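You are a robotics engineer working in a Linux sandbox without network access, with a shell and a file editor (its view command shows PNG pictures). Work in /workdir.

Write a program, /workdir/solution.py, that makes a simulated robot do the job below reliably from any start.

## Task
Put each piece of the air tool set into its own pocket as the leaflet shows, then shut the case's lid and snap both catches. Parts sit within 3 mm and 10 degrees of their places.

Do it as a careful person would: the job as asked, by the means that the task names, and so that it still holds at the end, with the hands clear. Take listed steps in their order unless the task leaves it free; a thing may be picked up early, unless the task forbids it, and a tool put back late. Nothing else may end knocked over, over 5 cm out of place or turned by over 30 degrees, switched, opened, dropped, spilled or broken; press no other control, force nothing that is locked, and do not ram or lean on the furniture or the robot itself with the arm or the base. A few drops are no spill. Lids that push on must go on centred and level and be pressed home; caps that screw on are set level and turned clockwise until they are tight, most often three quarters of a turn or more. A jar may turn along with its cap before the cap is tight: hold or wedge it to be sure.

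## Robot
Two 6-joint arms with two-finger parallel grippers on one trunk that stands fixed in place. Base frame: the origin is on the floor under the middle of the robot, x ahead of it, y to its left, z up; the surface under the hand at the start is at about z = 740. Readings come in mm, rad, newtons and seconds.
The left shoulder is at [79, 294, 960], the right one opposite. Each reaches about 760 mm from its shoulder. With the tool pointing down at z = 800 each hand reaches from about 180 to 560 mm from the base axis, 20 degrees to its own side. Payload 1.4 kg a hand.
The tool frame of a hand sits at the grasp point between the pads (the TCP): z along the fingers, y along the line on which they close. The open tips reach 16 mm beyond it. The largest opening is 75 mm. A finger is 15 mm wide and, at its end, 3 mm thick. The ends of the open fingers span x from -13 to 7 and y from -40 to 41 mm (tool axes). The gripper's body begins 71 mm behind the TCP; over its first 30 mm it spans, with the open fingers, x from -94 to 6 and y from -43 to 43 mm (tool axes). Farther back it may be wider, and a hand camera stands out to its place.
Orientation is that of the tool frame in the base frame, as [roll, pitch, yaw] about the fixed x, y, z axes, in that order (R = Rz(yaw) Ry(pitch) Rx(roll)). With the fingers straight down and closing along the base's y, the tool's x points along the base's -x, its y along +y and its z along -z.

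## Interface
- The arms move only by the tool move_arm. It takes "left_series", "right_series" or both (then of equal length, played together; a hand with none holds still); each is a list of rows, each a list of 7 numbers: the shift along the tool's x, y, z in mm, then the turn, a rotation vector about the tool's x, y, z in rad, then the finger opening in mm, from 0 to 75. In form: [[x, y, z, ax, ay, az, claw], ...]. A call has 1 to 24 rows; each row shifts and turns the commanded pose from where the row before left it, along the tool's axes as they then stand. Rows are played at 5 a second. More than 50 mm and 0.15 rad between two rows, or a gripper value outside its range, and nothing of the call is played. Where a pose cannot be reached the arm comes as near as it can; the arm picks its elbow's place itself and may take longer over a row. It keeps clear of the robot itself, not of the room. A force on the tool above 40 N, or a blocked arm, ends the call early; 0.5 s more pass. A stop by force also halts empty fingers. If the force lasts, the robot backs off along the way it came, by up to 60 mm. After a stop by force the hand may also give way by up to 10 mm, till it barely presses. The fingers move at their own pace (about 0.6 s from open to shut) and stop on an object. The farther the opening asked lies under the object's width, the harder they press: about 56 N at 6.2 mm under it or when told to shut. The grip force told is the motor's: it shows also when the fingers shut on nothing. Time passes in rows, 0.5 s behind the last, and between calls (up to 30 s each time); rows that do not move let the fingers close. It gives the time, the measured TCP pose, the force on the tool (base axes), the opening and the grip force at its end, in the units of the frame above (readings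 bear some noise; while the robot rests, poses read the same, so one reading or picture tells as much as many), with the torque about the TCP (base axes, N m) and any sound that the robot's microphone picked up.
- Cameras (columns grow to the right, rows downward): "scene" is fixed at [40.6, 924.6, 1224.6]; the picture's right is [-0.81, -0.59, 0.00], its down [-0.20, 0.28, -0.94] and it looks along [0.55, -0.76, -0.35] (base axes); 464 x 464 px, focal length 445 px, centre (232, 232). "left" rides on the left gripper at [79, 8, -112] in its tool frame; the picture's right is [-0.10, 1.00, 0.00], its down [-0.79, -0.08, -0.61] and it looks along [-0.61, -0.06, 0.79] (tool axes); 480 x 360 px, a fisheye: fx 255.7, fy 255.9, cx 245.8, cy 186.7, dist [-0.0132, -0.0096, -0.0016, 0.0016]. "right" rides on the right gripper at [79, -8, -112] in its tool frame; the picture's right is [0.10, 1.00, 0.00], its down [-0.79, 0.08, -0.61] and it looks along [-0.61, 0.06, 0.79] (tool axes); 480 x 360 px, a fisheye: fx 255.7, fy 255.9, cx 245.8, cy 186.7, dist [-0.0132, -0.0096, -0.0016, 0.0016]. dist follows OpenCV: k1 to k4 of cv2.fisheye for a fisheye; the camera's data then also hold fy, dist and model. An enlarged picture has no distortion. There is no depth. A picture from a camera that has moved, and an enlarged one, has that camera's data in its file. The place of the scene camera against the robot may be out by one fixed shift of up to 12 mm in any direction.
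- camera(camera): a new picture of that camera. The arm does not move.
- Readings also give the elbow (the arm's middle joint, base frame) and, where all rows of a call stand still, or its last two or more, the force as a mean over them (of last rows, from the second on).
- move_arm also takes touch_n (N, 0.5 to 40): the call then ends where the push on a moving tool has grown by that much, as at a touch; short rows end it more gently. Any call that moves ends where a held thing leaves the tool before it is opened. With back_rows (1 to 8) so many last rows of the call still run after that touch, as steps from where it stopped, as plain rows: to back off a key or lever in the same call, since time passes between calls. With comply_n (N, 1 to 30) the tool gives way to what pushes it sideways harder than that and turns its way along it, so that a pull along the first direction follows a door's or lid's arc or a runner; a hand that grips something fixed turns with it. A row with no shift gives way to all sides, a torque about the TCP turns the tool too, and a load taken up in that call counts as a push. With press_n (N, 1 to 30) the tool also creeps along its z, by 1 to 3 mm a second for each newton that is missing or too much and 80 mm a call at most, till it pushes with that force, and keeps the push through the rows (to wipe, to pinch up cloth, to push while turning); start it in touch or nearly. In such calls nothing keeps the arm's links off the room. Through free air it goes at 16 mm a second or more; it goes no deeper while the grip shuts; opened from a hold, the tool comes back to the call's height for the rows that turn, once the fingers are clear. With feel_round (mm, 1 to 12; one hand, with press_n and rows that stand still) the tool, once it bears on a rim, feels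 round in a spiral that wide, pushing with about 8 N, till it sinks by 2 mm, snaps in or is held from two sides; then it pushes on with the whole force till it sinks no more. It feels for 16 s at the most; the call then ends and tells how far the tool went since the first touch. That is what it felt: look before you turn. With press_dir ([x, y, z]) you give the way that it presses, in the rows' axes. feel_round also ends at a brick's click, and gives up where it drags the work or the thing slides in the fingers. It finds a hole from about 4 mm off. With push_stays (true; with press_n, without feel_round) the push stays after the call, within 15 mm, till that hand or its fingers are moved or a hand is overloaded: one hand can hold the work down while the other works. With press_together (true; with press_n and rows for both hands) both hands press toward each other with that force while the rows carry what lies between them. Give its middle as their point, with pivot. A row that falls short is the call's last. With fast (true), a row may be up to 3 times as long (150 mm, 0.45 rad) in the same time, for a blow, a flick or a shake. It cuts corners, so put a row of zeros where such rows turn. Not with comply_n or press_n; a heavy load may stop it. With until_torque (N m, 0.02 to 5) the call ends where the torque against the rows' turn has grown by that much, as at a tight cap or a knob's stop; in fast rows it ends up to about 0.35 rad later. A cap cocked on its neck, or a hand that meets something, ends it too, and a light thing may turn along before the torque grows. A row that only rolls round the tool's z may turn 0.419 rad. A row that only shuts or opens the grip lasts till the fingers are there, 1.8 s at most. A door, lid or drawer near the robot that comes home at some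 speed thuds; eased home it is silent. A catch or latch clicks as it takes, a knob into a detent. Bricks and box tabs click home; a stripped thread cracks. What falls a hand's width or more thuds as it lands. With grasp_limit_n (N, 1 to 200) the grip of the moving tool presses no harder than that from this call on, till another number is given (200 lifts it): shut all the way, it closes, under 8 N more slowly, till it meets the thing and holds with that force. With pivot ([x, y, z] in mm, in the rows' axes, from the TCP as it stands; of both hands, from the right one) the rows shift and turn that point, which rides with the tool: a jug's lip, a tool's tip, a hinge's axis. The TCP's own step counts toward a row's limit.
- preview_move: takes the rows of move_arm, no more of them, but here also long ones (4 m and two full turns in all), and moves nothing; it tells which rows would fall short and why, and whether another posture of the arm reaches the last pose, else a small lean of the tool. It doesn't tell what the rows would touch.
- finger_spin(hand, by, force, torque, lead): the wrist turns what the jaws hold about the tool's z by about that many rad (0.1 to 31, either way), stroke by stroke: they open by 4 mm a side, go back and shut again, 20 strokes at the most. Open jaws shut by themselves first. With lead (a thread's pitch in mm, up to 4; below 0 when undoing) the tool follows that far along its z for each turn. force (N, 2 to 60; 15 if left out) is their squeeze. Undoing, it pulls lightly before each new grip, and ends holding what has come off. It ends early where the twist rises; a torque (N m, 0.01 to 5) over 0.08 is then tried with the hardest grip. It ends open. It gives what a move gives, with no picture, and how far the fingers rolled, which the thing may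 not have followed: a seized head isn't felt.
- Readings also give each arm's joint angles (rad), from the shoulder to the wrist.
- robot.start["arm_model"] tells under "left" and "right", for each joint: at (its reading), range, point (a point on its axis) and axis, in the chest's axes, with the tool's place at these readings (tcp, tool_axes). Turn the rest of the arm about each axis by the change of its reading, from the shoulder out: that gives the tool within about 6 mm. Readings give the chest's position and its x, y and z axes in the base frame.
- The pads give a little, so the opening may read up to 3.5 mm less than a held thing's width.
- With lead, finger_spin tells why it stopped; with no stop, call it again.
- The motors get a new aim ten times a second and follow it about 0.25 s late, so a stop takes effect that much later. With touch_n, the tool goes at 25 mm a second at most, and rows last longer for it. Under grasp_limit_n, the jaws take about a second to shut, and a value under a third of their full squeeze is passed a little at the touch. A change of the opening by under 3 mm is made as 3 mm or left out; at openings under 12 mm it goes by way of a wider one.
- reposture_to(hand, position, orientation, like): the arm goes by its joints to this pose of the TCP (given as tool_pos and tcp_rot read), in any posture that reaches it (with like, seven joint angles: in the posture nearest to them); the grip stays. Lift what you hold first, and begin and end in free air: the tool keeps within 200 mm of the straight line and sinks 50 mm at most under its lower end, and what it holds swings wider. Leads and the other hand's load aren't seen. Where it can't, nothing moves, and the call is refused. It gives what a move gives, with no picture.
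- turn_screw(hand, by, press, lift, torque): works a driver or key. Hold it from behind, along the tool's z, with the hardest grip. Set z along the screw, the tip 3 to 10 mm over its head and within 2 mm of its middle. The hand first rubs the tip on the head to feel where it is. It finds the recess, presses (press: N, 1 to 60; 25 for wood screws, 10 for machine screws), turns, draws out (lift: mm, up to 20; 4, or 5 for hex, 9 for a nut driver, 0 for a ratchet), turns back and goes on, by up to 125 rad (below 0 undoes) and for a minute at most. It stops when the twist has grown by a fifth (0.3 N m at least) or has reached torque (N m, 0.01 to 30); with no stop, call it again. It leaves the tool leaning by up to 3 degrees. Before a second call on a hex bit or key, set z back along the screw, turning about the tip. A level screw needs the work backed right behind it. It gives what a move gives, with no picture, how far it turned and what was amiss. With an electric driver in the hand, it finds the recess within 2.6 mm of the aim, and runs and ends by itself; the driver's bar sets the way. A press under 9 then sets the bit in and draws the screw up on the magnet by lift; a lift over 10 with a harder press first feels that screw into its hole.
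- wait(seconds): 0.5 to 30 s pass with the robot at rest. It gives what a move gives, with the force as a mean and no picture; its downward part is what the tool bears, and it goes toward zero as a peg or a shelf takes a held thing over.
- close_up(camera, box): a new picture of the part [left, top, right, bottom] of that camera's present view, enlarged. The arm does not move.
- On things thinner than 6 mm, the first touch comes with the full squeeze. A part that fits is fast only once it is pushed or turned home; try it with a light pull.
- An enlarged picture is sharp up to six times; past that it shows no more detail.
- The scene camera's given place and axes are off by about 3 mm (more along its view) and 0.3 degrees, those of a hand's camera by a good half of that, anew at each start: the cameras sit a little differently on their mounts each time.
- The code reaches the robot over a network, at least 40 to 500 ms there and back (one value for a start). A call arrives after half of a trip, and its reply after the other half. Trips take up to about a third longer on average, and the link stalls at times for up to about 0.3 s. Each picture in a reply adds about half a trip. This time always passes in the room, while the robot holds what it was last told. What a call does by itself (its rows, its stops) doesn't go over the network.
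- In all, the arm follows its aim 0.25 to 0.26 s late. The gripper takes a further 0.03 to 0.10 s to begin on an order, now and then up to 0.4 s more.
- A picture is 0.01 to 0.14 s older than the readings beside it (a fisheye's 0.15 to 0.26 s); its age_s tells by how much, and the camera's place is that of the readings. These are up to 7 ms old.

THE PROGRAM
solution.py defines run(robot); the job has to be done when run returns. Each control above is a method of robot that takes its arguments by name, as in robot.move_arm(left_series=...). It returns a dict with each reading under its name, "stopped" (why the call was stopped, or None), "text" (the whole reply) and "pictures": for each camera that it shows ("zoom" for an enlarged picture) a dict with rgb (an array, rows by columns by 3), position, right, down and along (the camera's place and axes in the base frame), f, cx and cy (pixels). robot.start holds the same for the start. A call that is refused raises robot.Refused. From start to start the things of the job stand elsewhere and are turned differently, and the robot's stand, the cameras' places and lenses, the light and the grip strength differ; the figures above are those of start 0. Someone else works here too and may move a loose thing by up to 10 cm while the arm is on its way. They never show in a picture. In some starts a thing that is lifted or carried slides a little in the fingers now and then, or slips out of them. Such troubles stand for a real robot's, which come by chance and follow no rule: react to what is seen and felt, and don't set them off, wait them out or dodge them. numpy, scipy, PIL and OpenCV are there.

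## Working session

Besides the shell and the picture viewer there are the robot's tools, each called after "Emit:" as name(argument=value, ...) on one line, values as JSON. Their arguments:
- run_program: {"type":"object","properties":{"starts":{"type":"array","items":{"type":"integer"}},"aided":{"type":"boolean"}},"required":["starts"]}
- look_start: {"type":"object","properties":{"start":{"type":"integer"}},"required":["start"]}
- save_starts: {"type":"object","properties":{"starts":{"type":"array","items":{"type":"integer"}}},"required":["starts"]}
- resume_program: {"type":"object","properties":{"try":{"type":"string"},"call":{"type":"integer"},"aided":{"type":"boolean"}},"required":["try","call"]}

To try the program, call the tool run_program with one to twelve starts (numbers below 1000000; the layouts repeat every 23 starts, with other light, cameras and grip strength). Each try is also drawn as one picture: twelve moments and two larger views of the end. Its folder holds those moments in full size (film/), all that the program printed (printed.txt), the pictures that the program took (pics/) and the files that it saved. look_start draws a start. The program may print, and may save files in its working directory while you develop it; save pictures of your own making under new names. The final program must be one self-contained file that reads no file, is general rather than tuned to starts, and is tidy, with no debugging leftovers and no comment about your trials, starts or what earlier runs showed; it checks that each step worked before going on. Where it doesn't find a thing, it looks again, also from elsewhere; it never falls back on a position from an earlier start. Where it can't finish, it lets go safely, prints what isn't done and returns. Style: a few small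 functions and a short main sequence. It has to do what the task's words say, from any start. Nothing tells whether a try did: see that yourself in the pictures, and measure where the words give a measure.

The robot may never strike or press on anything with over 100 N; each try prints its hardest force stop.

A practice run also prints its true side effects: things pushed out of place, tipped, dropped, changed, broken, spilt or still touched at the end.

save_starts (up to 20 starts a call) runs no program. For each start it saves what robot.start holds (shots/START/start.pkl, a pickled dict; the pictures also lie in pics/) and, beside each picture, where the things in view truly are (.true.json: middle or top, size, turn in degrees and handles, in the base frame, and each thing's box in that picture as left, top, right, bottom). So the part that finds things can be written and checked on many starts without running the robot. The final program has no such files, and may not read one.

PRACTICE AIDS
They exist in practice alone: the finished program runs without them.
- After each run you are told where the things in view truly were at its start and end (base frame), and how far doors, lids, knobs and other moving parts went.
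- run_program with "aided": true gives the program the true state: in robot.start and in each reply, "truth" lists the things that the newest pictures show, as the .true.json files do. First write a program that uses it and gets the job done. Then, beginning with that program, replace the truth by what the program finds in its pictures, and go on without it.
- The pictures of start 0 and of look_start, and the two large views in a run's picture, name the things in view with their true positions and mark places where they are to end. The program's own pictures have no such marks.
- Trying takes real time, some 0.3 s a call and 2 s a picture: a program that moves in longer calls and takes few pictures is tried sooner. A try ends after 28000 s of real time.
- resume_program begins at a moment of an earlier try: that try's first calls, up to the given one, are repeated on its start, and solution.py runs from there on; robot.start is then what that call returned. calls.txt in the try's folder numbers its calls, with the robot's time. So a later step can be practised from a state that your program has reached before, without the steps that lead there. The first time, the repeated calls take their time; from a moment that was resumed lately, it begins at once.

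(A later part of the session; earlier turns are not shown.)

View /workdir/tmp/a.png

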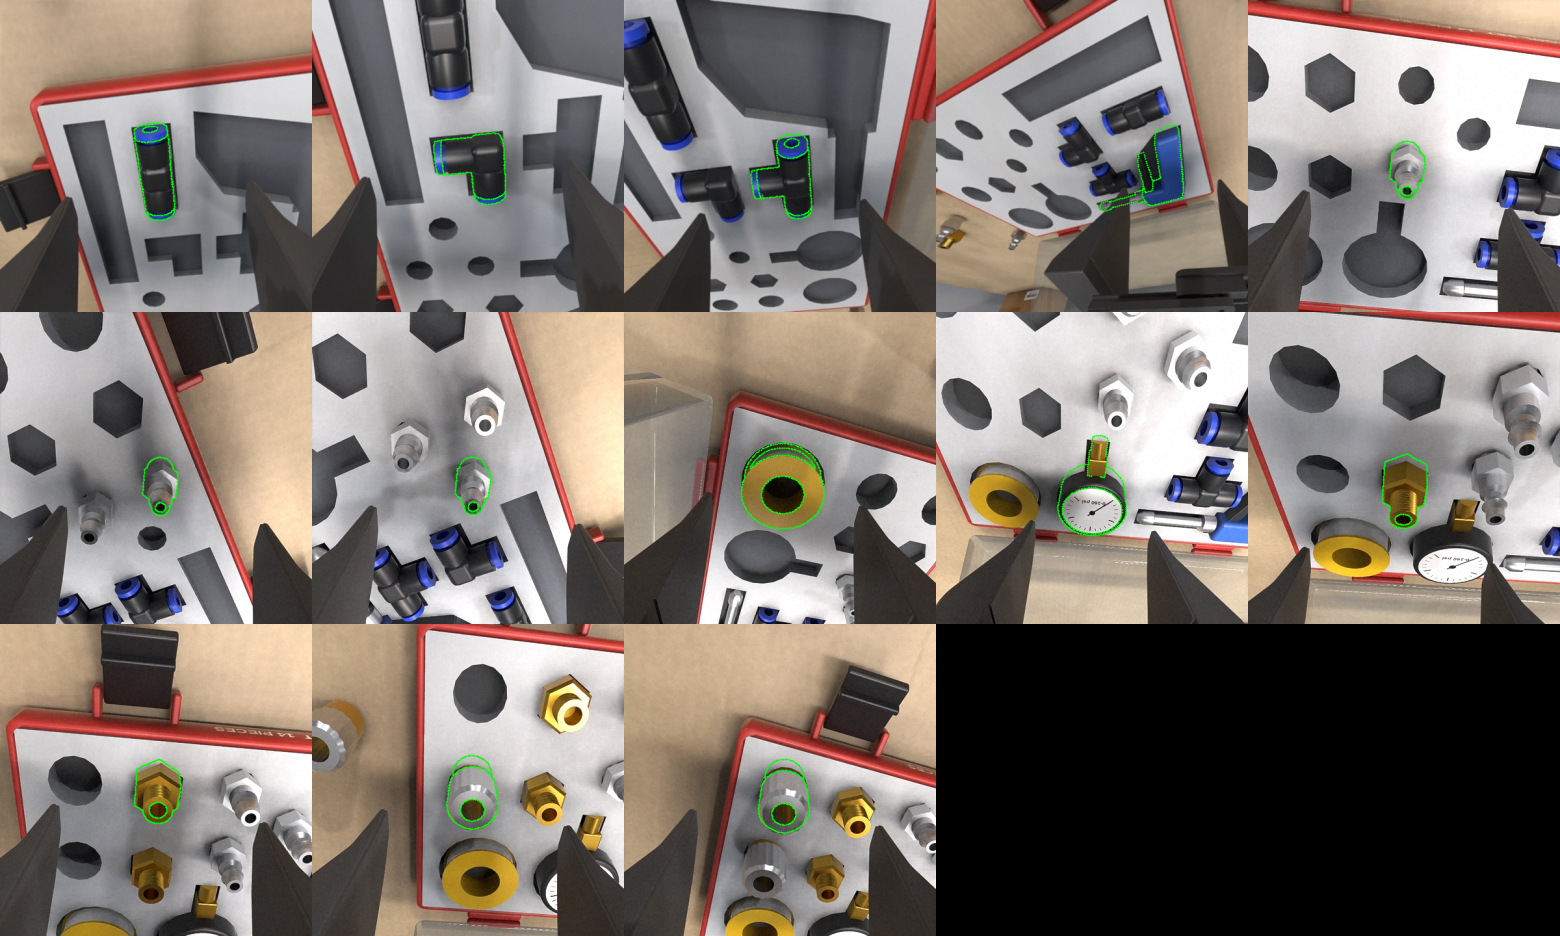

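```bash
cd /workdir && ls -la . src dev && wc -l src/*.py && cat src/a_base.py src/b_models.py
```

```text
.:
total 48
drwxr-xr-x  9 agent agent 4096 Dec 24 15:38 .
drwxr-xr-x 22 root  root  4096 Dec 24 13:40 ..
-rw-r--r--  1 agent agent  495 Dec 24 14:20 build.py
drwxr-xr-x  3 agent agent 4096 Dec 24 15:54 dev
drwxr-xr-x  2 agent agent 4096 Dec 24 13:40 pics
-rwxr-xr-x  1 agent agent   64 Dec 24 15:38 py
drwxr-xr-x 27 agent agent 4096 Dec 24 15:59 runs
drwxr-xr-x 27 agent agent 4096 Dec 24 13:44 shots
-rw-r--r--  1 agent agent   69 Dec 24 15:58 solution.py
drwxr-xr-x  2 agent agent 4096 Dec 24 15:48 src
drwxr-xr-x  3 agent agent 4096 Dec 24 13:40 start0
drwxr-xr-x  2 agent agent 4096 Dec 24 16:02 tmp

dev:
total 160
drwxr-xr-x 3 agent agent  4096 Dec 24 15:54 .
drwxr-xr-x 9 agent agent  4096 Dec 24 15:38 ..
drwxr-xr-x 2 agent agent  4096 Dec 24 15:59 __pycache__
-rw-r--r-- 1 agent agent  2972 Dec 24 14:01 calib.py
-rw-r--r-- 1 agent agent  3802 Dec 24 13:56 casefit.py
-rw-r--r-- 1 agent agent  2249 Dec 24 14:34 data.py
-rw-r--r-- 1 agent agent  1316 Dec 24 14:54 det.py
-rw-r--r-- 1 agent agent   340 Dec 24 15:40 ed.py
-rw-r--r-- 1 agent agent  1918 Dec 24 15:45 fake.py
-rw-r--r-- 1 agent agent  6111 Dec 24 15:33 hook.py
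-rw-r--r-- 1 agent agent  6048 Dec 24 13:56 lib.py
-rw-r--r-- 1 agent agent 64176 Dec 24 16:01 main.py
-rw-r--r-- 1 agent agent   910 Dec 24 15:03 offline.py
-rw-r--r-- 1 agent agent  1800 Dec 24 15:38 rep.py
-rw-r--r-- 1 agent agent  5532 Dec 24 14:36 shapefit.py
-rw-r--r-- 1 agent agent  1100 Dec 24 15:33 t_a.py
-rw-r--r-- 1 agent agent  1191 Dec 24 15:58 t_catch.py
-rw-r--r-- 1 agent agent  1456 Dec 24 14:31 t_data.py
-rw-r--r-- 1 agent agent  1646 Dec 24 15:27 t_feel.py
-rw-r--r-- 1 agent agent   516 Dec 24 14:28 t_fric.py
-rw-r--r-- 1 agent agent   645 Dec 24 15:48 t_lid.py
-rw-r--r-- 1 agent agent   940 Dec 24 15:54 t_probe.py

src:
total 96
drwxr-xr-x 2 agent agent  4096 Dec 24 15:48 .
drwxr-xr-x 9 agent agent  4096 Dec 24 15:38 ..
-rw-r--r-- 1 agent agent  2021 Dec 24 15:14 a_base.py
-rw-r--r-- 1 agent agent 13406 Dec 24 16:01 b_models.py
-rw-r--r-- 1 agent agent 13737 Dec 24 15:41 c_vision.py
-rw-r--r-- 1 agent agent  8377 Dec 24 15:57 d_arm.py
-rw-r--r-- 1 agent agent 10887 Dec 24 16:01 e_plan.py
-rw-r--r-- 1 agent agent  2419 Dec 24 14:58 f_find.py
-rw-r--r-- 1 agent agent  5599 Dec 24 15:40 g_grasp.py
-rw-r--r-- 1 agent agent  5333 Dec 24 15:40 h_handle.py
-rw-r--r-- 1 agent agent  1060 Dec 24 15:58 i_lid.py
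-rw-r--r-- 1 agent agent  1337 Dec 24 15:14 j_main.py
   81 src/a_base.py
  251 src/b_models.py
  246 src/c_vision.py
  154 src/d_arm.py
  220 src/e_plan.py
   46 src/f_find.py
  109 src/g_grasp.py
  116 src/h_handle.py
   33 src/i_lid.py
   30 src/j_main.py
 1286 total
"""Pack the air tool set into its case, shut the lid and snap both catches.

Lengths are in mm. A pose is a 4 x 4 matrix, in the base frame unless its use says otherwise.
"""
import itertools
from dataclasses import dataclass, field, replace

import cv2
import numpy as np
from numpy.linalg import inv, norm
from scipy import fft
from scipy.ndimage import map_coordinates
from scipy.optimize import least_squares
from scipy.spatial import ConvexHull
from scipy.spatial.transform import Rotation

TABLE = 740.0
X, Y, Z = np.eye(3)


class Trouble(Exception):
    """A step did not go as planned."""


# ---------------------------------------------------------------- geometry

def pose(shift=(0, 0, 0), turn=(0, 0, 0)):
    """A pose from a shift and a rotation vector in radians."""
    T = np.eye(4)
    T[:3, :3] = cv2.Rodrigues(np.array(turn, float))[0]
    T[:3, 3] = shift
    return T


def turned(axis, degrees):
    return pose(turn=axis * np.radians(degrees))


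def apply(T, points):
    return np.asarray(points, float) @ T[:3, :3].T + T[:3, 3]


def twist(T):
    """The shift and the rotation vector of a pose, as six numbers."""
    return np.r_[T[:3, 3], cv2.Rodrigues(T[:3, :3])[0].ravel()]


def blend(A, B, share):
    """The pose that share of the straight way from A to B."""
    step = twist(inv(A) @ B) * share
    return A @ pose(step[:3], step[3:])


def distance(A, B):
    return norm(A[:3, 3] - B[:3, 3])


def heading(T):
    return np.degrees(np.arctan2(T[1, 0], T[0, 0]))


def tilt(T):
    return np.degrees(np.arccos(np.clip(T[2, 2], -1, 1)))


def unit(vectors):
    return vectors / (norm(vectors, axis=-1, keepdims=True) + 1e-12)


def ramp(value, low, high):
    return np.clip((value - low) / (high - low), 0, 1)


def hand(point, yaw=0, pitch=0):
    """A tool pose with level jaws. Pitch 0 points the fingers down, a negative one tips them toward the yaw."""
    return pose(point) @ turned(Z, yaw) @ turned(Y, 180 + pitch)


def raised(T, height):
    return pose(Z * height) @ T


# ---------------------------------------------------------------- shapes of the gripper, the case and the parts

BLACK, BLUE, BRASS, GREY, HOLE, CHROME = range(6)     # chrome mirrors the table and has no outline to go by


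def circle(radius, centre=(0, 0), sides=32, first=0, last=360):
    angles = np.radians(np.linspace(first, last, sides, endpoint=last - first < 360))
    return centre + radius * np.c_[np.cos(angles), np.sin(angles)]


def prism(outline, low, high):
    return np.array([(x, y, z) for x, y in outline for z in (low, high)])


def block(xs, ys, zs):
    return np.array(list(itertools.product(xs, ys, zs)), float)


def post(radius, low, high, top_radius=None, sides=32):
    """An upright cylinder or cone."""
    ends = (radius, low), (top_radius or radius, high)
    return np.array([(x, y, z) for r, z in ends for x, y in circle(r, sides=sides)])


def rod(radius, start, end, height, yaw=0):
    """A lying cylinder that runs outward along the yaw."""
    return apply(raised(turned(Z, yaw), height) @ turned(Y, 90), post(radius, start, end, sides=24))


def rounded(solid, radius):
    """A solid grown by a ball."""
    points = (solid[:, None] + radius * unit(block(*[(-1, 0, 1)] * 3))).reshape(-1, 3)
    return points[ConvexHull(points).vertices]


def skin(solid, step):
    """Points spread over the surface of a convex solid."""
    points = []
    for corners in solid[ConvexHull(solid).simplices]:
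        n = int(norm(corners - np.roll(corners, 1, 0), axis=1).max() / step) + 1
        points += [np.array([i, j, n - i - j]) @ corners / n for i in range(n + 1) for j in range(n + 1 - i)]
    points = np.array(points)
    return np.vstack([solid, points[np.unique(np.round(points / step), axis=0, return_index=True)[1]]])


class Shape:
    """A thing made of coloured convex solids."""

    def __init__(self, *pieces):
        self.colours = np.array([colour for colour, _ in pieces])
        self.solids = [solid for _, solid in pieces]
        self.points = np.vstack(self.solids)
        self.low, self.high = self.points.min(0), self.points.max(0)
        self.middle = (self.low + self.high) / 2
        planes = [np.unique(ConvexHull(solid).equations.round(4), axis=0) for solid in self.solids]
        self.planes = np.vstack(planes)
        self.firsts = np.cumsum([0] + [len(p) for p in planes[:-1]])

    def apart(self, points):
        """Roughly how far the nearest of the points lies outside."""
        return np.maximum.reduceat(points @ self.planes[:, :3].T + self.planes[:, 3], self.firsts, axis=1).min()

    def cast(self, eye, targets):
        """The first solid on each ray (-1 for none) and its depth, which is 1 at the target."""
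        along = (targets - eye) @ self.planes[:, :3].T + 1e-9
        cut = -(self.planes[:, :3] @ eye + self.planes[:, 3]) / along
        enter = np.maximum.reduceat(np.where(along < 0, cut, 0), self.firsts, axis=1)
        leave = np.minimum.reduceat(np.where(along > 0, cut, np.inf), self.firsts, axis=1)
        depth = np.where(enter < leave, enter, np.inf)
        return np.where(np.isfinite(depth.min(1)), depth.argmin(1), -1), depth.min(1)

    def edges(self, eye):
        """Points, tangents and outward normals of the outlines and colour borders that show from the eye."""
        sight = unit(self.middle - eye)
        across = np.linalg.svd(sight[None])[2][1:].T
        step = norm(self.high - self.low) / 70
        points, tangents, normals, owners = [], [], [], []
        for index, solid in enumerate(self.solids):
            flat = (solid - eye) @ across / ((solid - eye) @ sight)[:, None] * norm(self.middle - eye)
            loop = cv2.convexHull(flat.astype(np.float32), returnPoints=False).ravel()
            loop = np.r_[loop, loop[0]]
            run = np.r_[0, np.cumsum(norm(np.diff(flat[loop], axis=0), axis=1))]
            at = np.interp(np.arange(step / 2, run[-1], step), run, np.arange(len(loop)))
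            a, b = solid[loop[at.astype(int)]], solid[loop[at.astype(int) + 1]]
            normal = unit(np.cross(b - a, a - eye))
            points.append(a + (b - a) * (at % 1)[:, None])
            tangents.append(unit(b - a))
            normals.append(normal * np.sign(np.sum(normal * (a - solid.mean(0)), 1))[:, None])
            owners.append(np.full(len(at), index))
        points, tangents, normals, owners = map(np.concatenate, (points, tangents, normals, owners))
        inside, outside = (self.cast(eye, points + normals * side)[0] for side in (-0.25, 0.5))
        shows = (inside == owners) & ((outside < 0) | (self.colours[outside] != self.colours[owners]))
        shows &= self.colours[owners] != CHROME
        return points[shows], tangents[shows], normals[shows]


# The gripper, in the tool frame. The finger is the one on the +y side, with the jaws shut.
FINGER = [np.vstack([block(xs, (0, thick), [z]) for xs, thick, z in levels]) for levels in (
    (((-6.5, 4.7), 2.2, 16), ((-18.5, 5.3), 4, 4), ((-33, 5.5), 7, -12)),
    (((-33, 5.5), 7, -12), ((-55, 6), 17, -37)),
    (((-55, 6), 17, -37), ((-94, 6), 23.5, -52), ((-94, 6), 23.5, -71)))]
PALM = [block((-96, 6), (-43, 43), (-92, -71)), block((-96, -76), (-15, 15), (-110, -90)),
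        block((-72, -16), (-28, 28), (-200, -90)), block((-16, 75), (-14, 14), (-129, -117)),
        apply(pose((79, 0, -112)) @ turned(Y, -37.7), block((-11, 11), (-21, 21), (-22, 0)))]
FINGER_SKIN = np.vstack([skin(solid, step) for solid, step in zip(FINGER, (4, 8, 12))])
PALM_SKIN = np.vstack([skin(solid, 14) for solid in PALM])
WRIST_SKIN = np.vstack([skin(solid, 25) for solid in (rod(31, 0, 93, -74), block((-40, 32), (-36, 36), (-45, 32)))])


def both_fingers(points, gap):
    return [(points + Y * gap / 2) * (1, side, 1) for side in (1, -1)]


# The case, in its own frame: the origin is the middle of the foam's top, x points to the hinge and y to the left.
FOAM_HEIGHT = 24.0
HINGE = pose((90.3, 0, 0))
LID_OPEN = 108.0
TAB, TAB_WIDTH = np.array([-192, 0, 15]), 50      # where the lid's tab is pinched, in the lid's frame
CATCHES = [pose((-95.3, y, -15)) for y in (85, -85)]
FOAM_OUTLINES = [np.array(outline, float) for outline in (
    [(81.8, 138), (81.8, -138), (-81.7, -138), (-81.7, 138)],
    [(68.6, 108.9), (68.6, 63.2), (64.6, 63.2), (64.6, 0.4), (49, 0.4), (49, 63.2), (45, 63.2), (45, 68.7),
     (5.6, 80.3), (-8.6, 104.1), (-8.6, 127.2), (53.7, 113.5)],
    [(35.4, 66.2), (35.4, 16.3), (16.6, 16.3), (16.6, 31.8), (1.2, 31.8), (1.2, 50.7), (16.6, 50.7), (16.6, 66.2)],
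    [(-8.3, 53.8), (-8.3, 19.3), (-27.2, 19.3), (-27.2, 34.9), (-42.6, 34.9), (-42.6, 53.8)],
    [(-20.2, 123.1), (-20.2, 73.3), (-39.1, 73.3), (-39.1, 123.1)],
    [(-51.4, 128.1), (-51.4, 17.3), (-71.7, 17.3), (-71.7, 128.1)],
    [*circle(26.2, (45.9, -37.8), 23, -164.6, 164.6), (-0.7, -30.8), (-0.7, -44.7)],
    circle(25.25, (45.8, -101.8)),
    *(circle(8.05, centre) for centre in ((-43.6, -1.8), (-24.6, -32.8), (-62.5, -32.8))),
    *(circle(12.75, (x, -71.85), 6) for x in (-11.7, -58.5)),
    *(circle(12.65, (x, -111.9)) for x in (-11.7, -58.5)))]

TRAY = Shape((BLACK, block((-88, 98), (-144, 144), (-FOAM_HEIGHT, 1))),
             *((BLACK, apply(catch, block((-33, 6), (-21, 21), (-9, 24)))) for catch in CATCHES))


def foam_edges():
    """Points, tangents and normals along the foam's edges; the normals point into the foam."""
    rows = []
    for index, outline in enumerate(FOAM_OUTLINES):
        inward = np.sign(cv2.contourArea(outline.astype(np.float32), True)) * (-1 if index else 1)
        for a, b in zip(outline, np.roll(outline, -1, 0)):
            n, (tx, ty) = int(norm(b - a) / 2) + 1, unit(b - a)
            rows += [[(*(a + (b - a) * (i + 0.5) / n), 0), (tx, ty, 0), (-ty * inward, tx * inward, 0)]
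                     for i in range(n)]
    return tuple(np.array(rows).transpose(1, 0, 2))


FOAM_EDGES = foam_edges()


def lid_frame(angle):
    """The lid in the case's frame; shut, it has the case's axes, with the origin on the hinge."""
    return HINGE @ turned(Y, angle)


class Kind:
    """A sort of part. Its frame has the case's axes once it is seated, and the origin level with its underside.

    seats are its places in the case, depth below the foam's top. It looks the same every period degrees (0 if round).
    """

    def __init__(self, name, seats, depth, period, grips, *pieces):
        self.name, self.period, self.grips, self.depth = name, period, grips, depth
        self.seats = [pose((*seat, -depth)) for seat in seats]
        self.shape = Shape(*pieces)
        self.radius = norm(self.shape.high - self.shape.low) / 2
        self.yaw_step = min(20, 750 / self.radius)
        self.skin = np.vstack([skin(solid, 9)[::3] for solid in self.shape.solids])
        blocks = self.shape.solids if self.radius > 50 else [self.shape.points]
        self.boxes = [(solid.min(0), solid.max(0)) for solid in blocks]
        self.stances = [(pose(), period)]
        sizes = np.array([np.prod(np.sort(np.ptp(solid, axis=0))[1:]) for solid in self.shape.solids])
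        self.areas = np.array([sizes[self.shape.colours == colour].sum() for colour in (BLACK, BLUE, BRASS)])


def flats(spot, angles, width, cost=0, spare=13):
    """Grips across parallel sides, each as (frame, width, opening, cost).

    The frame lies between the fingertips with x along the closing line. Skewed ones serve where no other does.
    """
    return [(pose(spot) @ turned(Z, angle + skew), width, width + spare, cost + abs(skew) * 0.5)
            for angle in angles for skew in ((0, -11, 11, -22, 22) if width < 25 else (0,))]


def all_round(height, width, cost=0):
    return [(pose(Z * height) @ turned(Z, angle), width, width + 13, cost) for angle in range(0, 180, 10)]


def connector(*yaws):
    pieces = [(BLACK, rounded(block((-4.4, 4.4), (-4.4, 4.4), (3.85, 12.65)), 3.5))]
    for yaw in yaws:
        pieces += [(BLACK, rod(8.2, 5.5, 20.8, 8.25, yaw)), (BLUE, rod(7.95, 20.8, 24, 8.25, yaw)),
                   (HOLE, rod(3.75, 24, 24.05, 8.25, yaw))]
    return pieces


# In the leaflet's order.
KINDS = [
    Kind('straight connector', [(-29.65, 98.2)], 5.2, 180,
         flats((0, 0, 6.5), [0], 16.4) + flats((0, 0, 7), [90], 48)
         + flats((0, 13, 5), [0], 16.4, 3) + flats((0, -13, 5), [0], 16.4, 3), *connector(90, -90)),
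    Kind('elbow connector', [(-17.75, 44.2)], 5.2, 360,
         flats((-8, 0, 7), [0], 32) + flats((0, -8, 7), [90], 32)
         + flats((0, -19, 5), [0], 16.4, 3) + flats((-19, 0, 5), [90], 16.4, 3), *connector(-90, 180)),
    Kind('tee connector', [(26, 41.25)], 5.2, 360,
         flats((-8, 0, 7), [0], 32) + flats((0, 0, 7), [90], 48) + flats((-19, 0, 5), [90], 16.4, 3)
         + flats((0, -19, 5), [0], 16.4, 3) + flats((0, 19, 5), [0], 16.4, 3), *connector(90, -90, 180)),
    Kind('tire chuck', [(-61.55, 72.7)], 6, 360,
         flats((0, 0, 5), [0], 12) + flats((0, 18, 5), [0], 12, 3) + flats((0, -18, 5), [0], 12, 3),
         (BRASS, rod(9.1, 39.8, 54.2, 9, 90)), (CHROME, rod(6, -36.8, 39.8, 9, 90)),
         (BLACK, rod(9.1, 36.8, 54.2, 9, -90))),
    Kind('blow gun', [(56.8, 64.2)], 9, 360,
         flats((-29, 41.7, 9), [75.7], 21.7, spare=9) + flats((0, -7, 7), [0], 13.6, 1),
         (BLUE, rounded(block((-6.9, 6.9), (3.5, 39.1), (3.5, 18.5)), 3.5)),
         (BLUE, rounded(prism([(-59.3, 42.1), (-59.3, 56.4), (0, 26), (0, 42.2)], 3.5, 18.5), 3.5)),
         (BLACK, prism([(-49.3, 17), (-48.3, 21.6), (-10.5, 5.1), (-10.5, 13.6)], 4.1, 17.9)),
         (GREY, rod(6.8, 0, 10.1, 11, -90)), (GREY, rod(3.9, 10.1, 50.3, 11, -90)),
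         (GREY, np.vstack([rod(5.35, 50.3, 58.3, 11, -90), rod(2.8, 58.3, 61.8, 11, -90)]))),
    Kind('steel nipple', [(-24.6, -32.8), (-62.5, -32.8), (-43.6, -1.8)], 10, 60,
         flats((0, 0, 11), [30, 90, 150], 16.4) + all_round(28, 10.7, 5),
         (GREY, post(7.15, 0, 11.1)), (GREY, post(9.5, 11.1, 20.7, sides=6)), (GREY, post(6, 20.7, 26.6)),
         (GREY, post(4, 26.6, 41)), (GREY, np.vstack([post(5.35, 33.1, 34.5), post(4, 31.3, 36.3)])),
         (BLACK, post(2.3, 41, 41.05))),
    Kind('tape roll', [(45.8, -101.8)], 6, 0, all_round(9, 48),
         (BRASS, post(24, 0, 1.3)), (GREY, post(22, 1.3, 16.7)), (BRASS, post(24, 16.7, 18)),
         (HOLE, post(12.4, 18, 18.05))),
    Kind('dial gauge', [(45.9, -37.8)], 9.5, 360, all_round(11, 50) + all_round(16, 50, 3),
         (BLACK, np.vstack([post(25, 1, 22.8), post(24.1, 0, 24)])), (GREY, post(21.85, 24, 24.05)),
         (BRASS, block((-36, -24.5), (-5.75, 5.75), (3.5, 15))), (BRASS, rod(4.9, 36, 46.3, 9.2, 180))),
    Kind('hex reducer', [(-11.7, -71.85), (-58.5, -71.85)], 7, 60,
         flats((0, 0, 7), [30, 90, 150], 20.6) + all_round(20, 13.2, 2),
         (BRASS, np.vstack([post(11.95, 0.9, 15.6, sides=6), post(10.75, 0, 16.8, sides=6)])),
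         (BRASS, post(6.6, 15.6, 30)), (BLACK, post(3.85, 30, 30.05))),
    Kind('quick coupler', [(-11.7, -111.9), (-58.5, -111.9)], 15.5, 0, all_round(22, 25.4) + all_round(31, 25.4, 3),
         (BRASS, post(11.35, 0, 20)), (GREY, np.vstack([post(12.7, 20, 40), post(10.5, 43, 44)])),
         (HOLE, post(5.9, 44, 44.05)))]


@dataclass(eq=False)
class Part:
    kind: Kind
    pose: np.ndarray = None     # None while its place is unknown
    seat: np.ndarray = None     # its pose in the case's frame, once it is packed

    @property
    def middle(self):
        return apply(self.pose, self.kind.shape.middle)
```

```bash
cd /workdir && cat src/c_vision.py src/d_arm.py
```

```text
# ---------------------------------------------------------------- pictures

class View:
    """A picture, the true pose of its camera and the things known to stand in the way, as (shape, pose)."""

    def __init__(self, picture, camera, screens=()):
        self.picture, self.screens = picture, list(screens)
        self.camera, self.eye = camera, camera[:3, 3]
        self.rgb = cv2.GaussianBlur(picture['rgb'].astype(np.float32), (0, 0), 0.7)
        self.size, self.wood = np.array(self.rgb.shape[1::-1]), table_colour(self.rgb)

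    def project(self, points):
        """Pixel indices of points; those behind the camera fall far outside."""
        lens = self.picture
        local = apply(inv(self.camera), points)
        flat = local[..., :2] / np.maximum(local[..., 2:], 1e-3)
        if 'dist' in lens:
            angle = np.arctan2(norm(local[..., :2], axis=-1), local[..., 2])[..., None]
            flat = unit(local[..., :2]) * angle * np.polyval([*lens['dist'][::-1], 1], angle ** 2)
        return flat * (lens['f'], lens.get('fy', lens['f'])) + (lens['cx'] - 0.5, lens['cy'] - 0.5)

    def shows(self, points, margin=0):
        """Which of the points lie in the picture with nothing known before them."""
        pixels = self.project(points)
        shown = ((pixels > margin) & (pixels < self.size - 1 - margin)).all(-1)
        for shape, T in self.screens:
            shown[shown] = shape.cast(apply(inv(T), self.eye), apply(inv(T), points[shown]))[1] > 0.99
        return shown

    def flatten(self, frame, reach, scale):
        """The picture laid on a frame's xy plane, rows along x, and where it is valid."""
        xs, ys = (np.arange(-int(r * scale), int(r * scale) + 1) / scale for r in reach)
        points = apply(frame, np.stack(np.broadcast_arrays(xs[:, None], ys, 0), -1))
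        pixels = np.clip(self.project(points), -9, 9999).astype(np.float32)
        spacing = norm(np.diff(pixels[len(xs) // 2, len(ys) // 2:][:2], axis=0))
        smooth = cv2.GaussianBlur(self.rgb, (0, 0), spacing * 0.35) if spacing > 1.8 else self.rgb
        image = cv2.remap(smooth, pixels, None, cv2.INTER_LINEAR, borderMode=cv2.BORDER_REPLICATE)
        seen = self.shows(points[::3, ::3].reshape(-1, 3)).reshape(points[::3, ::3].shape[:2])
        seen = seen.repeat(3, 0).repeat(3, 1)[:len(xs), :len(ys)].astype(np.uint8)
        return image, cv2.erode(seen, np.ones((5, 5))) > 0

    def edge_offsets(self, pixels, normals, span, white):
        """How far along each normal the best edge lies, in pixels, and how distinct it is.

        With white, only a rise to the foam's brightness counts as an edge.
        """
        steps = np.arange(-int(2 * span) - 4, int(2 * span) + 5) / 2
        spots = (pixels[:, None] + steps[:, None] * normals[:, None]).transpose(2, 0, 1)[::-1]
        line = np.stack([map_coordinates(self.rgb[..., c], spots, order=1, mode='nearest') for c in range(3)], -1)
        change, steps = line[:, 4:] - line[:, :-4], steps[2:-2]
        if white:
            level = np.percentile(line.min(2), 90)
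            strength = change[..., 1] / (0.2 * level) * ramp(line[:, 4:].min(2) / level, 0.4, 0.6)
        else:
            strength = norm(change, axis=2) / (0.12 * norm(line[:, 2:-2], axis=2) + 6)
        peaks = (strength[:, 1:-1] >= strength[:, 2:]) & (strength[:, 1:-1] >= strength[:, :-2])
        merit = peaks * np.tanh(strength[:, 1:-1] / 2) * np.exp(-0.7 * (steps[1:-1] / span) ** 2)
        rows, best = np.arange(len(pixels)), merit.argmax(1) + 1
        before, peak, after = (strength[rows, best + i] for i in (-1, 0, 1))
        offsets = steps[best] + np.clip(0.25 * (before - after) / np.minimum(before - 2 * peak + after, -1e-6), -1, 1)
        return offsets, ramp(peak, 0.3, 1) * (merit.max(1) > 0)


def fit(view, shape, guess, slack, spans=(2.5, 1.5, 1, 0.7, 0.5), yaw=0):
    """Refine the pose of a shape (None for the foam) on its edges; gives the pose and the share of edges met.

    slack is how far the guess may be off, in mm and degrees: along and about its own axes, turned by yaw.
    """
    centre = pose(shape.middle if shape else (0, 0, 0)) @ turned(Z, yaw)
    slack = np.r_[slack[:3], np.radians(slack[3:])]
    moved = lambda x: guess @ centre @ pose(x[:3] * slack[:3], x[3:] * slack[3:]) @ inv(centre)
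    x, met = np.zeros(6), 0.0
    for span in spans:
        T = moved(x)
        points, tangents, normals = shape.edges(apply(inv(T), view.eye)) if shape else FOAM_EDGES
        shown = view.shows(apply(T, points + normals), 4) & view.shows(apply(T, points - normals), 4)
        if shown.sum() < 25:
            return T, 0.0
        points, tangents, normals = points[shown], tangents[shown], normals[shown]
        pixels, ahead, beside = (view.project(apply(T, points + way * 0.1)) for way in (0, tangents, normals))
        across = unit(ahead - pixels)[:, ::-1] * (1, -1)
        across *= np.sign(np.sum(across * (beside - pixels), 1))[:, None]
        scale = np.median(norm(beside - pixels, axis=1)) * 10
        offsets, weights = view.edge_offsets(pixels, across, max(span * scale, 1.5), white=not shape)
        miss = lambda x: (np.sum((view.project(apply(moved(x), points)) - pixels) * across, 1) - offsets) / scale
        slopes = np.array([(miss(x + 0.01 * axis) - miss(x)) / 0.01 for axis in np.eye(6)]).T
        for _ in range(4):
            errors = miss(x)
            trust = slopes.T * weights / (1 + (3 * errors / span) ** 2) * 1500 / len(points)
            x = x - np.linalg.solve(trust @ slopes + np.eye(6), trust @ errors + x)
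        met = np.mean(weights * (abs(miss(x)) < 0.3 + 0.6 / scale))
    return moved(x), met


def spot_case(view, guess, reach, yaws, sizes):
    """Rough pose of the case, from the best match of the foam's pattern round the guess."""
    scale = 0.4
    image, seen = view.flatten(guess, np.add(reach, (150, 200)), scale)
    light = image.min(2)
    white = np.where(light > 0.8 * np.percentile(light[seen], 98), 1, -1).astype(np.float32) * seen
    matches = []
    for yaw, size in itertools.product(yaws, sizes):
        stamp = np.zeros((121, 161), np.float32)
        layers = [(FOAM_OUTLINES[0] * 1.15, -1), (FOAM_OUTLINES[0], 1)] + [(o, -1) for o in FOAM_OUTLINES[1:]]
        for outline, value in layers:
            corners = (outline @ turned(Z, yaw)[:2, :2].T * size * scale)[:, ::-1] + (80, 60)
            cv2.fillPoly(stamp, [np.round(corners * 8).astype(np.int32)], value, shift=3)
        _, score, _, (col, row) = cv2.minMaxLoc(cv2.matchTemplate(white, stamp / size, cv2.TM_CCORR))
        matches.append((score, yaw, size, *(np.array([row + 60.5, col + 80.5]) - np.array(white.shape) / 2) / scale))
    _, yaw, size, x, y = max(matches)
    T = guess @ pose((x, y, 0)) @ turned(Z, yaw)
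    T[:3, 3] = view.eye + (T[:3, 3] - view.eye) / size
    return T


def fit_case(view, guess, spans=(3, 2, 1, 0.7, 0.5)):
    return fit(view, None, guess, (20, 20, 20, 6, 6, 6), spans)


# ---------------------------------------------------------------- telling the parts from the table

STAMP = 105     # side of a template, in pixels


def table_colour(rgb):
    pixels = rgb[::4, ::4].reshape(-1, 3) + 1
    warm, red = np.log(pixels[:, 0] / pixels[:, 2]), np.log(pixels[:, 0] / pixels[:, 1])
    wooden = (warm > 0.15) & (warm < 0.8) & (red < 0.35) & (pixels[:, 0] > 70)
    return np.median(pixels[wooden] if wooden.sum() > 200 else pixels, 0)


def colour_maps(image, wood):
    """How black, blue, brassy and grey each pixel is, against the table's colour."""
    level = np.log((image + 8) / (wood + 8))
    warm = level[..., 0] - level[..., 2]
    blue, brass = ramp(-warm, 0.7, 1.1), ramp(warm, 0.2, 0.5)
    black = ramp(-level.mean(2), 0.65, 1) * (1 - blue) * (1 - brass)
    return np.dstack([black, blue, brass, ramp(-warm, 0.12, 0.28) * (1 - blue) * (1 - black)]).astype(np.float32)


def edge_map(image, full):
    """Edges as vectors at twice their angle, of length 1 from the contrast full on."""
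    gx, gy = (cv2.Sobel(image, cv2.CV_32F, *order) / 8 for order in ((1, 0), (0, 1)))
    cosine, sine = (np.einsum('ijk->ij', product) for product in (gx * gx - gy * gy, 2 * gx * gy))
    size = np.hypot(cosine, sine) + 1e-9
    return np.dstack([cosine, sine]) * (ramp(np.sqrt(size), full / 4, full) / size)[..., None]


def picture_maps(view, frame, reach, scale):
    """The four colour maps and the two edge maps of a square on a frame's plane."""
    image, seen = view.flatten(frame, (reach, reach), scale)
    return np.dstack([colour_maps(image, view.wood), edge_map(np.log(image + 15), 0.1)]) * seen[..., None]


def stamp(shape, T, eye, scale):
    """Weights that score picture_maps for a posed shape; T and the eye are in the maps' frame."""
    solids = [apply(T, solid) for solid in shape.solids]
    labels = np.full((STAMP, STAMP), 9, np.uint8)
    for i in np.argsort([-norm(solid.mean(0) - eye) for solid in solids]):
        flat = (eye + (solids[i] - eye) * eye[2] / (eye[2] - solids[i][:, 2:]))[:, 1::-1] * scale + STAMP // 2
        label = GREY if shape.colours[i] == CHROME else int(shape.colours[i])
        cv2.fillConvexPoly(labels, cv2.convexHull(np.round(flat * 8).astype(np.int32)), label, shift=3)
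    layers = (labels[..., None] == np.arange(5)).astype(np.float32)
    edges = edge_map(cv2.GaussianBlur(layers, (0, 0), 0.7), 0.3)
    inner, outer = (cv2.dilate(np.float32(labels < 9), np.ones((size, size))) for size in (5, 13))
    rim = (outer - inner)[..., None] / np.sum(outer - inner)
    areas = np.sqrt(np.bincount(labels.ravel())[:4], dtype=np.float32)
    return np.dstack([layers[..., :4] / (areas * areas.sum() + 1) - rim, edges / np.sum(edges ** 2)]) / 2


def match(view, shape, poses, play):
    """The best (score, pose) among poses with a common middle, each free to slide level by play."""
    middle = apply(poses[0], shape.middle)
    frame = pose(middle)
    frame[:3, :3] = np.linalg.svd((middle - view.eye)[None])[2][::-1].T
    reach = norm(shape.high - shape.low) / 2 + 0.6 * play + 8
    scale = (STAMP // 2 + 0.01) / reach
    spectrum = fft.rfft2(picture_maps(view, frame, reach, scale), axes=(0, 1))
    shifts = fft.fftfreq(STAMP) * STAMP / scale
    allowed = np.hypot(shifts[:, None], shifts) <= play
    best = (0, poses[0])
    for T in poses:
        weights = fft.rfft2(stamp(shape, inv(frame) @ T, apply(inv(frame), view.eye), scale), axes=(0, 1))
        scores = fft.irfft2(np.einsum('ijk,ijk->ij', spectrum, weights.conj()), (STAMP, STAMP)) * allowed
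        if scores.max() > best[0]:
            row, col = np.unravel_index(scores.argmax(), scores.shape)
            ray = apply(frame, (shifts[row], shifts[col], 0)) - view.eye
            best = scores.max(), pose(view.eye + ray * (middle[2] - view.eye[2]) / ray[2] - middle) @ T
    return best


def resting_poses(kind, stance, period, spot, eye):
    """A kind's poses at every heading, in a stance on the table, where its middle shows at a spot of the table."""
    middle = apply(stance, kind.shape.middle)
    below = eye[:2] + (spot - eye[:2]) * (1 - middle[2] / (eye[2] - TABLE))
    return [pose((*below, TABLE)) @ turned(Z, yaw) @ pose(-middle * (1, 1, 0)) @ stance
            for yaw in np.arange(0, period or 1, kind.yaw_step)]


def likely_spots(kind, amounts):
    """Peaks where black, blue, brass and edges (in cells of 3 mm) lie together in enough amounts for a kind."""
    sigma = 0.65 * kind.radius
    needs = np.r_[kind.areas, 30 * kind.radius]
    near = (cv2.GaussianBlur(amounts, (0, 0), sigma / 3) * 2 * np.pi * sigma ** 2 / (needs + 1))[..., needs > 60]
    peaks = near.prod(2) == cv2.dilate(near.prod(2), np.ones((int(sigma / 3) * 2 + 1,) * 2))
    return np.argwhere(peaks & (near.min(2) > 0.07)) * 3


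def candidates(view, centre, reach, kinds, fallen=False):
    """Where in a square of the table the kinds may lie, as (score, kind, pose, view)."""
    maps = picture_maps(view, pose((*centre[:2], TABLE)), reach, 1)
    amounts = cv2.blur(np.dstack([maps[..., :3], norm(maps[..., 4:], axis=2)]), (3, 3))[::3, ::3]
    found = []
    for kind in kinds:
        for spot in likely_spots(kind, amounts) + centre[:2] - reach:
            for stance, period in kind.stances if fallen else kind.stances[:1]:
                poses = resting_poses(kind, stance, period, spot, view.eye)
                score, T = match(view, kind.shape, poses, 0.5 * kind.radius + 6)
                if score > 0.25:
                    middle = pose(apply(T, kind.shape.middle))
                    yaws = np.linspace(-0.5, 0.5, 5) * kind.yaw_step if period else [0]
                    score, T = match(view, kind.shape, [middle @ turned(Z, yaw) @ inv(middle) @ T for yaw in yaws], 8)
                    found.append((score, kind, T, view))
    return found


def overlap(a, b):
    """Whether two parts seem to lie in the same place."""
    return (a.kind.shape.apart(apply(inv(a.pose), [b.middle])) < 10
            or b.kind.shape.apart(apply(inv(b.pose), [a.middle])) < 10 or norm(a.middle - b.middle) < 25)


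def identify(found, counts):
    """The parts that best explain the candidates, with no more of a kind than counts allows."""
    ranked, parts = [], []
    for score, kind, T, view in found:
        if score > 0.33:
            T, met = fit(view, kind.shape, T, (4, 4, 0.2, 0.3, 0.3, 10 if kind.period else 0.3))
            if met > 0.45 and score + met > 1.05:
                ranked.append(((score + met) * (kind.areas.sum() + 100) ** 0.12, Part(kind, T)))
    for _, part in sorted(ranked, key=lambda entry: -entry[0]):
        if sum(p.kind is part.kind for p in parts) < counts[part.kind] and not any(overlap(part, p) for p in parts):
            parts.append(part)
    return parts


# ---------------------------------------------------------------- arms

JOINT_RANGE = np.array([(-2.5, 2.9), (-1.45, 1.97), (0.42, 2.95), (-1.45, 1.45), (0.15, 3.0), (-1.98, 1.98)])
SAG = np.radians([0, 0.7, 0.5, 6, -4, 0])                       # bend of each joint per unit of gravity_load
BACKLASH = np.radians([0.155, 0.05, 0.02, 0.03, 0.05, 0.05])    # half the play between a motor and its link
DRAG = np.radians([0.36, 0.6, 0.45, 0.32, 0.26, 0.3])           # how far a moving link trails its command
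LEVER = np.array([450, 450, 350, 240, 170, 70])                 # mm that a joint moves the load per radian
WRIST = np.array([-44, 0, -166.3])                              # where the last two axes meet, in the tool frame


def gravity_load(q):
    forearm = q[1] + q[2] - np.pi / 2
    wrist = 0.153 * np.cos(forearm + q[3])
    elbow = wrist + 0.456 * np.cos(forearm) + 0.112 * np.sin(forearm)
    return np.array([0, elbow + 0.828 * np.sin(q[1]), elbow, wrist, -0.078 * np.cos(q[4]), 0])


def camera_pose(picture):
    axes = np.c_[picture['right'], picture['down'], picture['along']]
    return pose(picture['position'], Rotation.from_matrix(axes).as_rotvec())


class Arm:
    """One arm with its gripper and camera. Joint angles q are true ones; only the motors' are read and commanded."""

    def __init__(self, robot, side):
        self.robot, self.side, self.sign = robot, side, 1 if side == 'left' else -1
        self.base = np.array([60, 300 * self.sign, 960.0])
        self.lens = robot.start['pictures'][side]
        self.given_mount = inv(self.read_pose(robot.start)) @ camera_pose(self.lens)
        self.errors = np.zeros(12)      # of the joints' zeros and of the camera's mount
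        self.motors = self.inverse(self.read_pose(robot.start))
        self.command = self.motors.copy()
        self.play = np.zeros(6)
        self.gap, self.opening = robot.start[side + '_finger_gap'], 75.0
        self.load = None                # the part in the jaws
        self.grip = None                # its pose in the tool frame

    def read_pose(self, reply):
        return pose(reply[self.side + '_tool_pos'],
                    Rotation.from_euler('xyz', reply[self.side + '_tcp_rot']).as_rotvec())

    def frames(self, q):
        """Frames of the elbow, the wrist and the tool."""
        shoulder = pose(self.base, Z * -self.sign * q[0]) @ pose(X * 20, Y * q[1])
        elbow = shoulder @ pose(Z * 264, Y * (q[2] - np.pi / 2))
        wrist = elbow @ pose((245, 0, 60), Y * (q[3] - np.pi / 2))
        flange = wrist @ pose(Z * -74, X * self.sign * (q[4] - np.pi / 2)) @ pose(turn=Z * self.sign * q[5])
        return elbow, wrist, flange @ turned(Y, 180) @ pose(-WRIST)

    def forward(self, q):
        return self.frames(q)[2]

    def inverse(self, T):
        """The joint angles of a tool pose, whatever their ranges; the arm is stretched where it falls short."""
        wrist = apply(T, WRIST) - self.base
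        azimuth = np.arctan2(wrist[1], wrist[0])
        R = pose(turn=Z * -azimuth) @ T * (-1, 1, -1, 1)
        pitch, roll, spin = np.arctan2(R[0, 2], R[2, 2]), np.arcsin(-R[1, 2]), np.arctan2(R[1, 0], R[1, 1])
        out, up = np.hypot(*wrist[:2]) - 20 + 74 * np.sin(pitch), wrist[2] + 74 * np.cos(pitch)
        upper, lower = 264, np.hypot(245, 60)
        bend = np.arccos(np.clip((out ** 2 + up ** 2 - upper ** 2 - lower ** 2) / (2 * upper * lower), -1, 1))
        shoulder = np.arctan2(out, up) - np.arctan2(lower * np.sin(bend), upper + lower * np.cos(bend))
        elbow = bend + np.arctan2(60, 245)
        return np.array([-self.sign * azimuth, shoulder, elbow, pitch + np.pi - shoulder - elbow,
                         np.pi / 2 + self.sign * roll, self.sign * spin])

    def motors_for(self, q):
        return q - self.errors[:6] - SAG * gravity_load(q)

    def room(self, q):
        """The least angle that any joint has left before its stop or the arm's full stretch."""
        motors = self.motors_for(q)
        return min(np.min(motors - JOINT_RANGE[:, 0]), np.min(JOINT_RANGE[:, 1] - motors), q[2] - JOINT_RANGE[2, 0])

    @property
    def bent(self):
        """The joint angles but for the errors of their zeros."""
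        return self.motors + self.play + SAG * gravity_load(self.motors + self.errors[:6])

    @property
    def q(self):
        return self.bent + self.errors[:6]

    @property
    def tool(self):
        return self.forward(self.q)

    @property
    def mount(self):
        return self.given_mount @ pose(self.errors[6:9], self.errors[9:])

    def run(self, commands, still=0, **options):
        """Play commanded motor angles, one a row. Gives why the move stopped early, or None."""
        poses = [self.forward(motors) for motors in (self.command, *commands)]
        rows = [twist(inv(a) @ b) for a, b in zip(poses, poses[1:])] + [np.zeros(6)] * still
        for first in range(0, len(rows), 24):
            series = [[*map(float, row), float(self.opening)] for row in rows[first:first + 24]]
            reply = self.robot.move_arm(**{self.side + '_series': series}, **options)
            stopped = reply['stopped'] or ('out of reach' in reply['text'] and 'a pose is out of reach')
            if stopped:
                break
        before, self.motors = self.motors, self.inverse(self.read_pose(reply))
        self.gap, self.force = reply[self.side + '_finger_gap'], np.array(reply[self.side + '_force'])
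        self.play = np.clip(self.play - (self.motors - before), -BACKLASH, BACKLASH)
        self.command = self.motors.copy() if stopped else [self.command, *commands][-1]
        return stopped

    def follow(self, path, pace=35, **options):
        """Go through joint angles with a gentle start and end, in rows of at most pace mm that lead the friction."""
        path = [self.q, *path]
        fine = np.vstack([np.linspace(a, b, 8, endpoint=False) for a, b in zip(path, path[1:])] + path[-1:])
        steps = np.array([twist(inv(a) @ b) for a, b in itertools.pairwise(map(self.forward, fine))])
        run = np.r_[0, np.cumsum(np.maximum(norm(steps[:, :3], axis=1), norm(steps[:, 3:], axis=1) * 320) / pace)]
        rows = np.arange(int(run[-1]) + 3)
        marks = np.cumsum(np.minimum(np.minimum(rows, rows[::-1]) + 1, 3))
        commands, last, lead = [], path[0], self.command - self.motors_for(path[0])
        for q in np.array([np.interp(marks * run[-1] / marks[-1], run, joint) for joint in fine.T]).T:
            last, lead = q, np.clip(lead + 3 * (q - last), -DRAG, DRAG)
            commands.append(self.motors_for(q) + lead)
        return self.run(commands, **options)

    def line(self, T, pace=15, **options):
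        """Move the tool straight to a pose."""
        n = int(distance(self.tool, T) / 15) + 1
        return self.follow([self.inverse(blend(self.tool, T, (i + 1) / n)) for i in range(n)], pace, **options)

    def lower(self, T, pace, **options):
        """Come down onto a pose: stop a little short of it, then add to the command what is still missing."""
        return (self.line(raised(T, 5), pace, still=1, **options)
                or self.run([self.command + self.inverse(T) - self.q], still=1))

    def jaws(self, opening, **options):
        self.opening = float(np.clip(opening, 0, 75))
        return self.run([], still=3, **options)

    def screens(self):
        """The gripper and its load, as things that block the camera's view."""
        solids = PALM[:1] + [finger for solid in FINGER for finger in both_fingers(solid, self.gap)]
        screens = [(Shape(*((BLACK, solid) for solid in solids)), self.tool)]
        return screens + ([(self.load.kind.shape, self.tool @ self.grip)] if self.load else [])

    def look(self, point=None, radius=0):
        """A picture: of the whole view, or enlarged round a point."""
        camera = self.tool @ self.mount
        if point is None:
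            return View(self.robot.camera(camera=self.side)['pictures'][self.side], camera, self.screens())
        whole = View(self.lens, camera)
        half = np.clip(self.lens['f'] * np.arctan2(radius, norm(point - whole.eye)), 30, 150)
        middle = np.clip(whole.project(point), half, whole.size - half)
        box = [int(v) for v in np.r_[middle - half, middle + half]]
        return View(self.robot.close_up(camera=self.side, box=box)['pictures']['zoom'], camera, self.screens())
```

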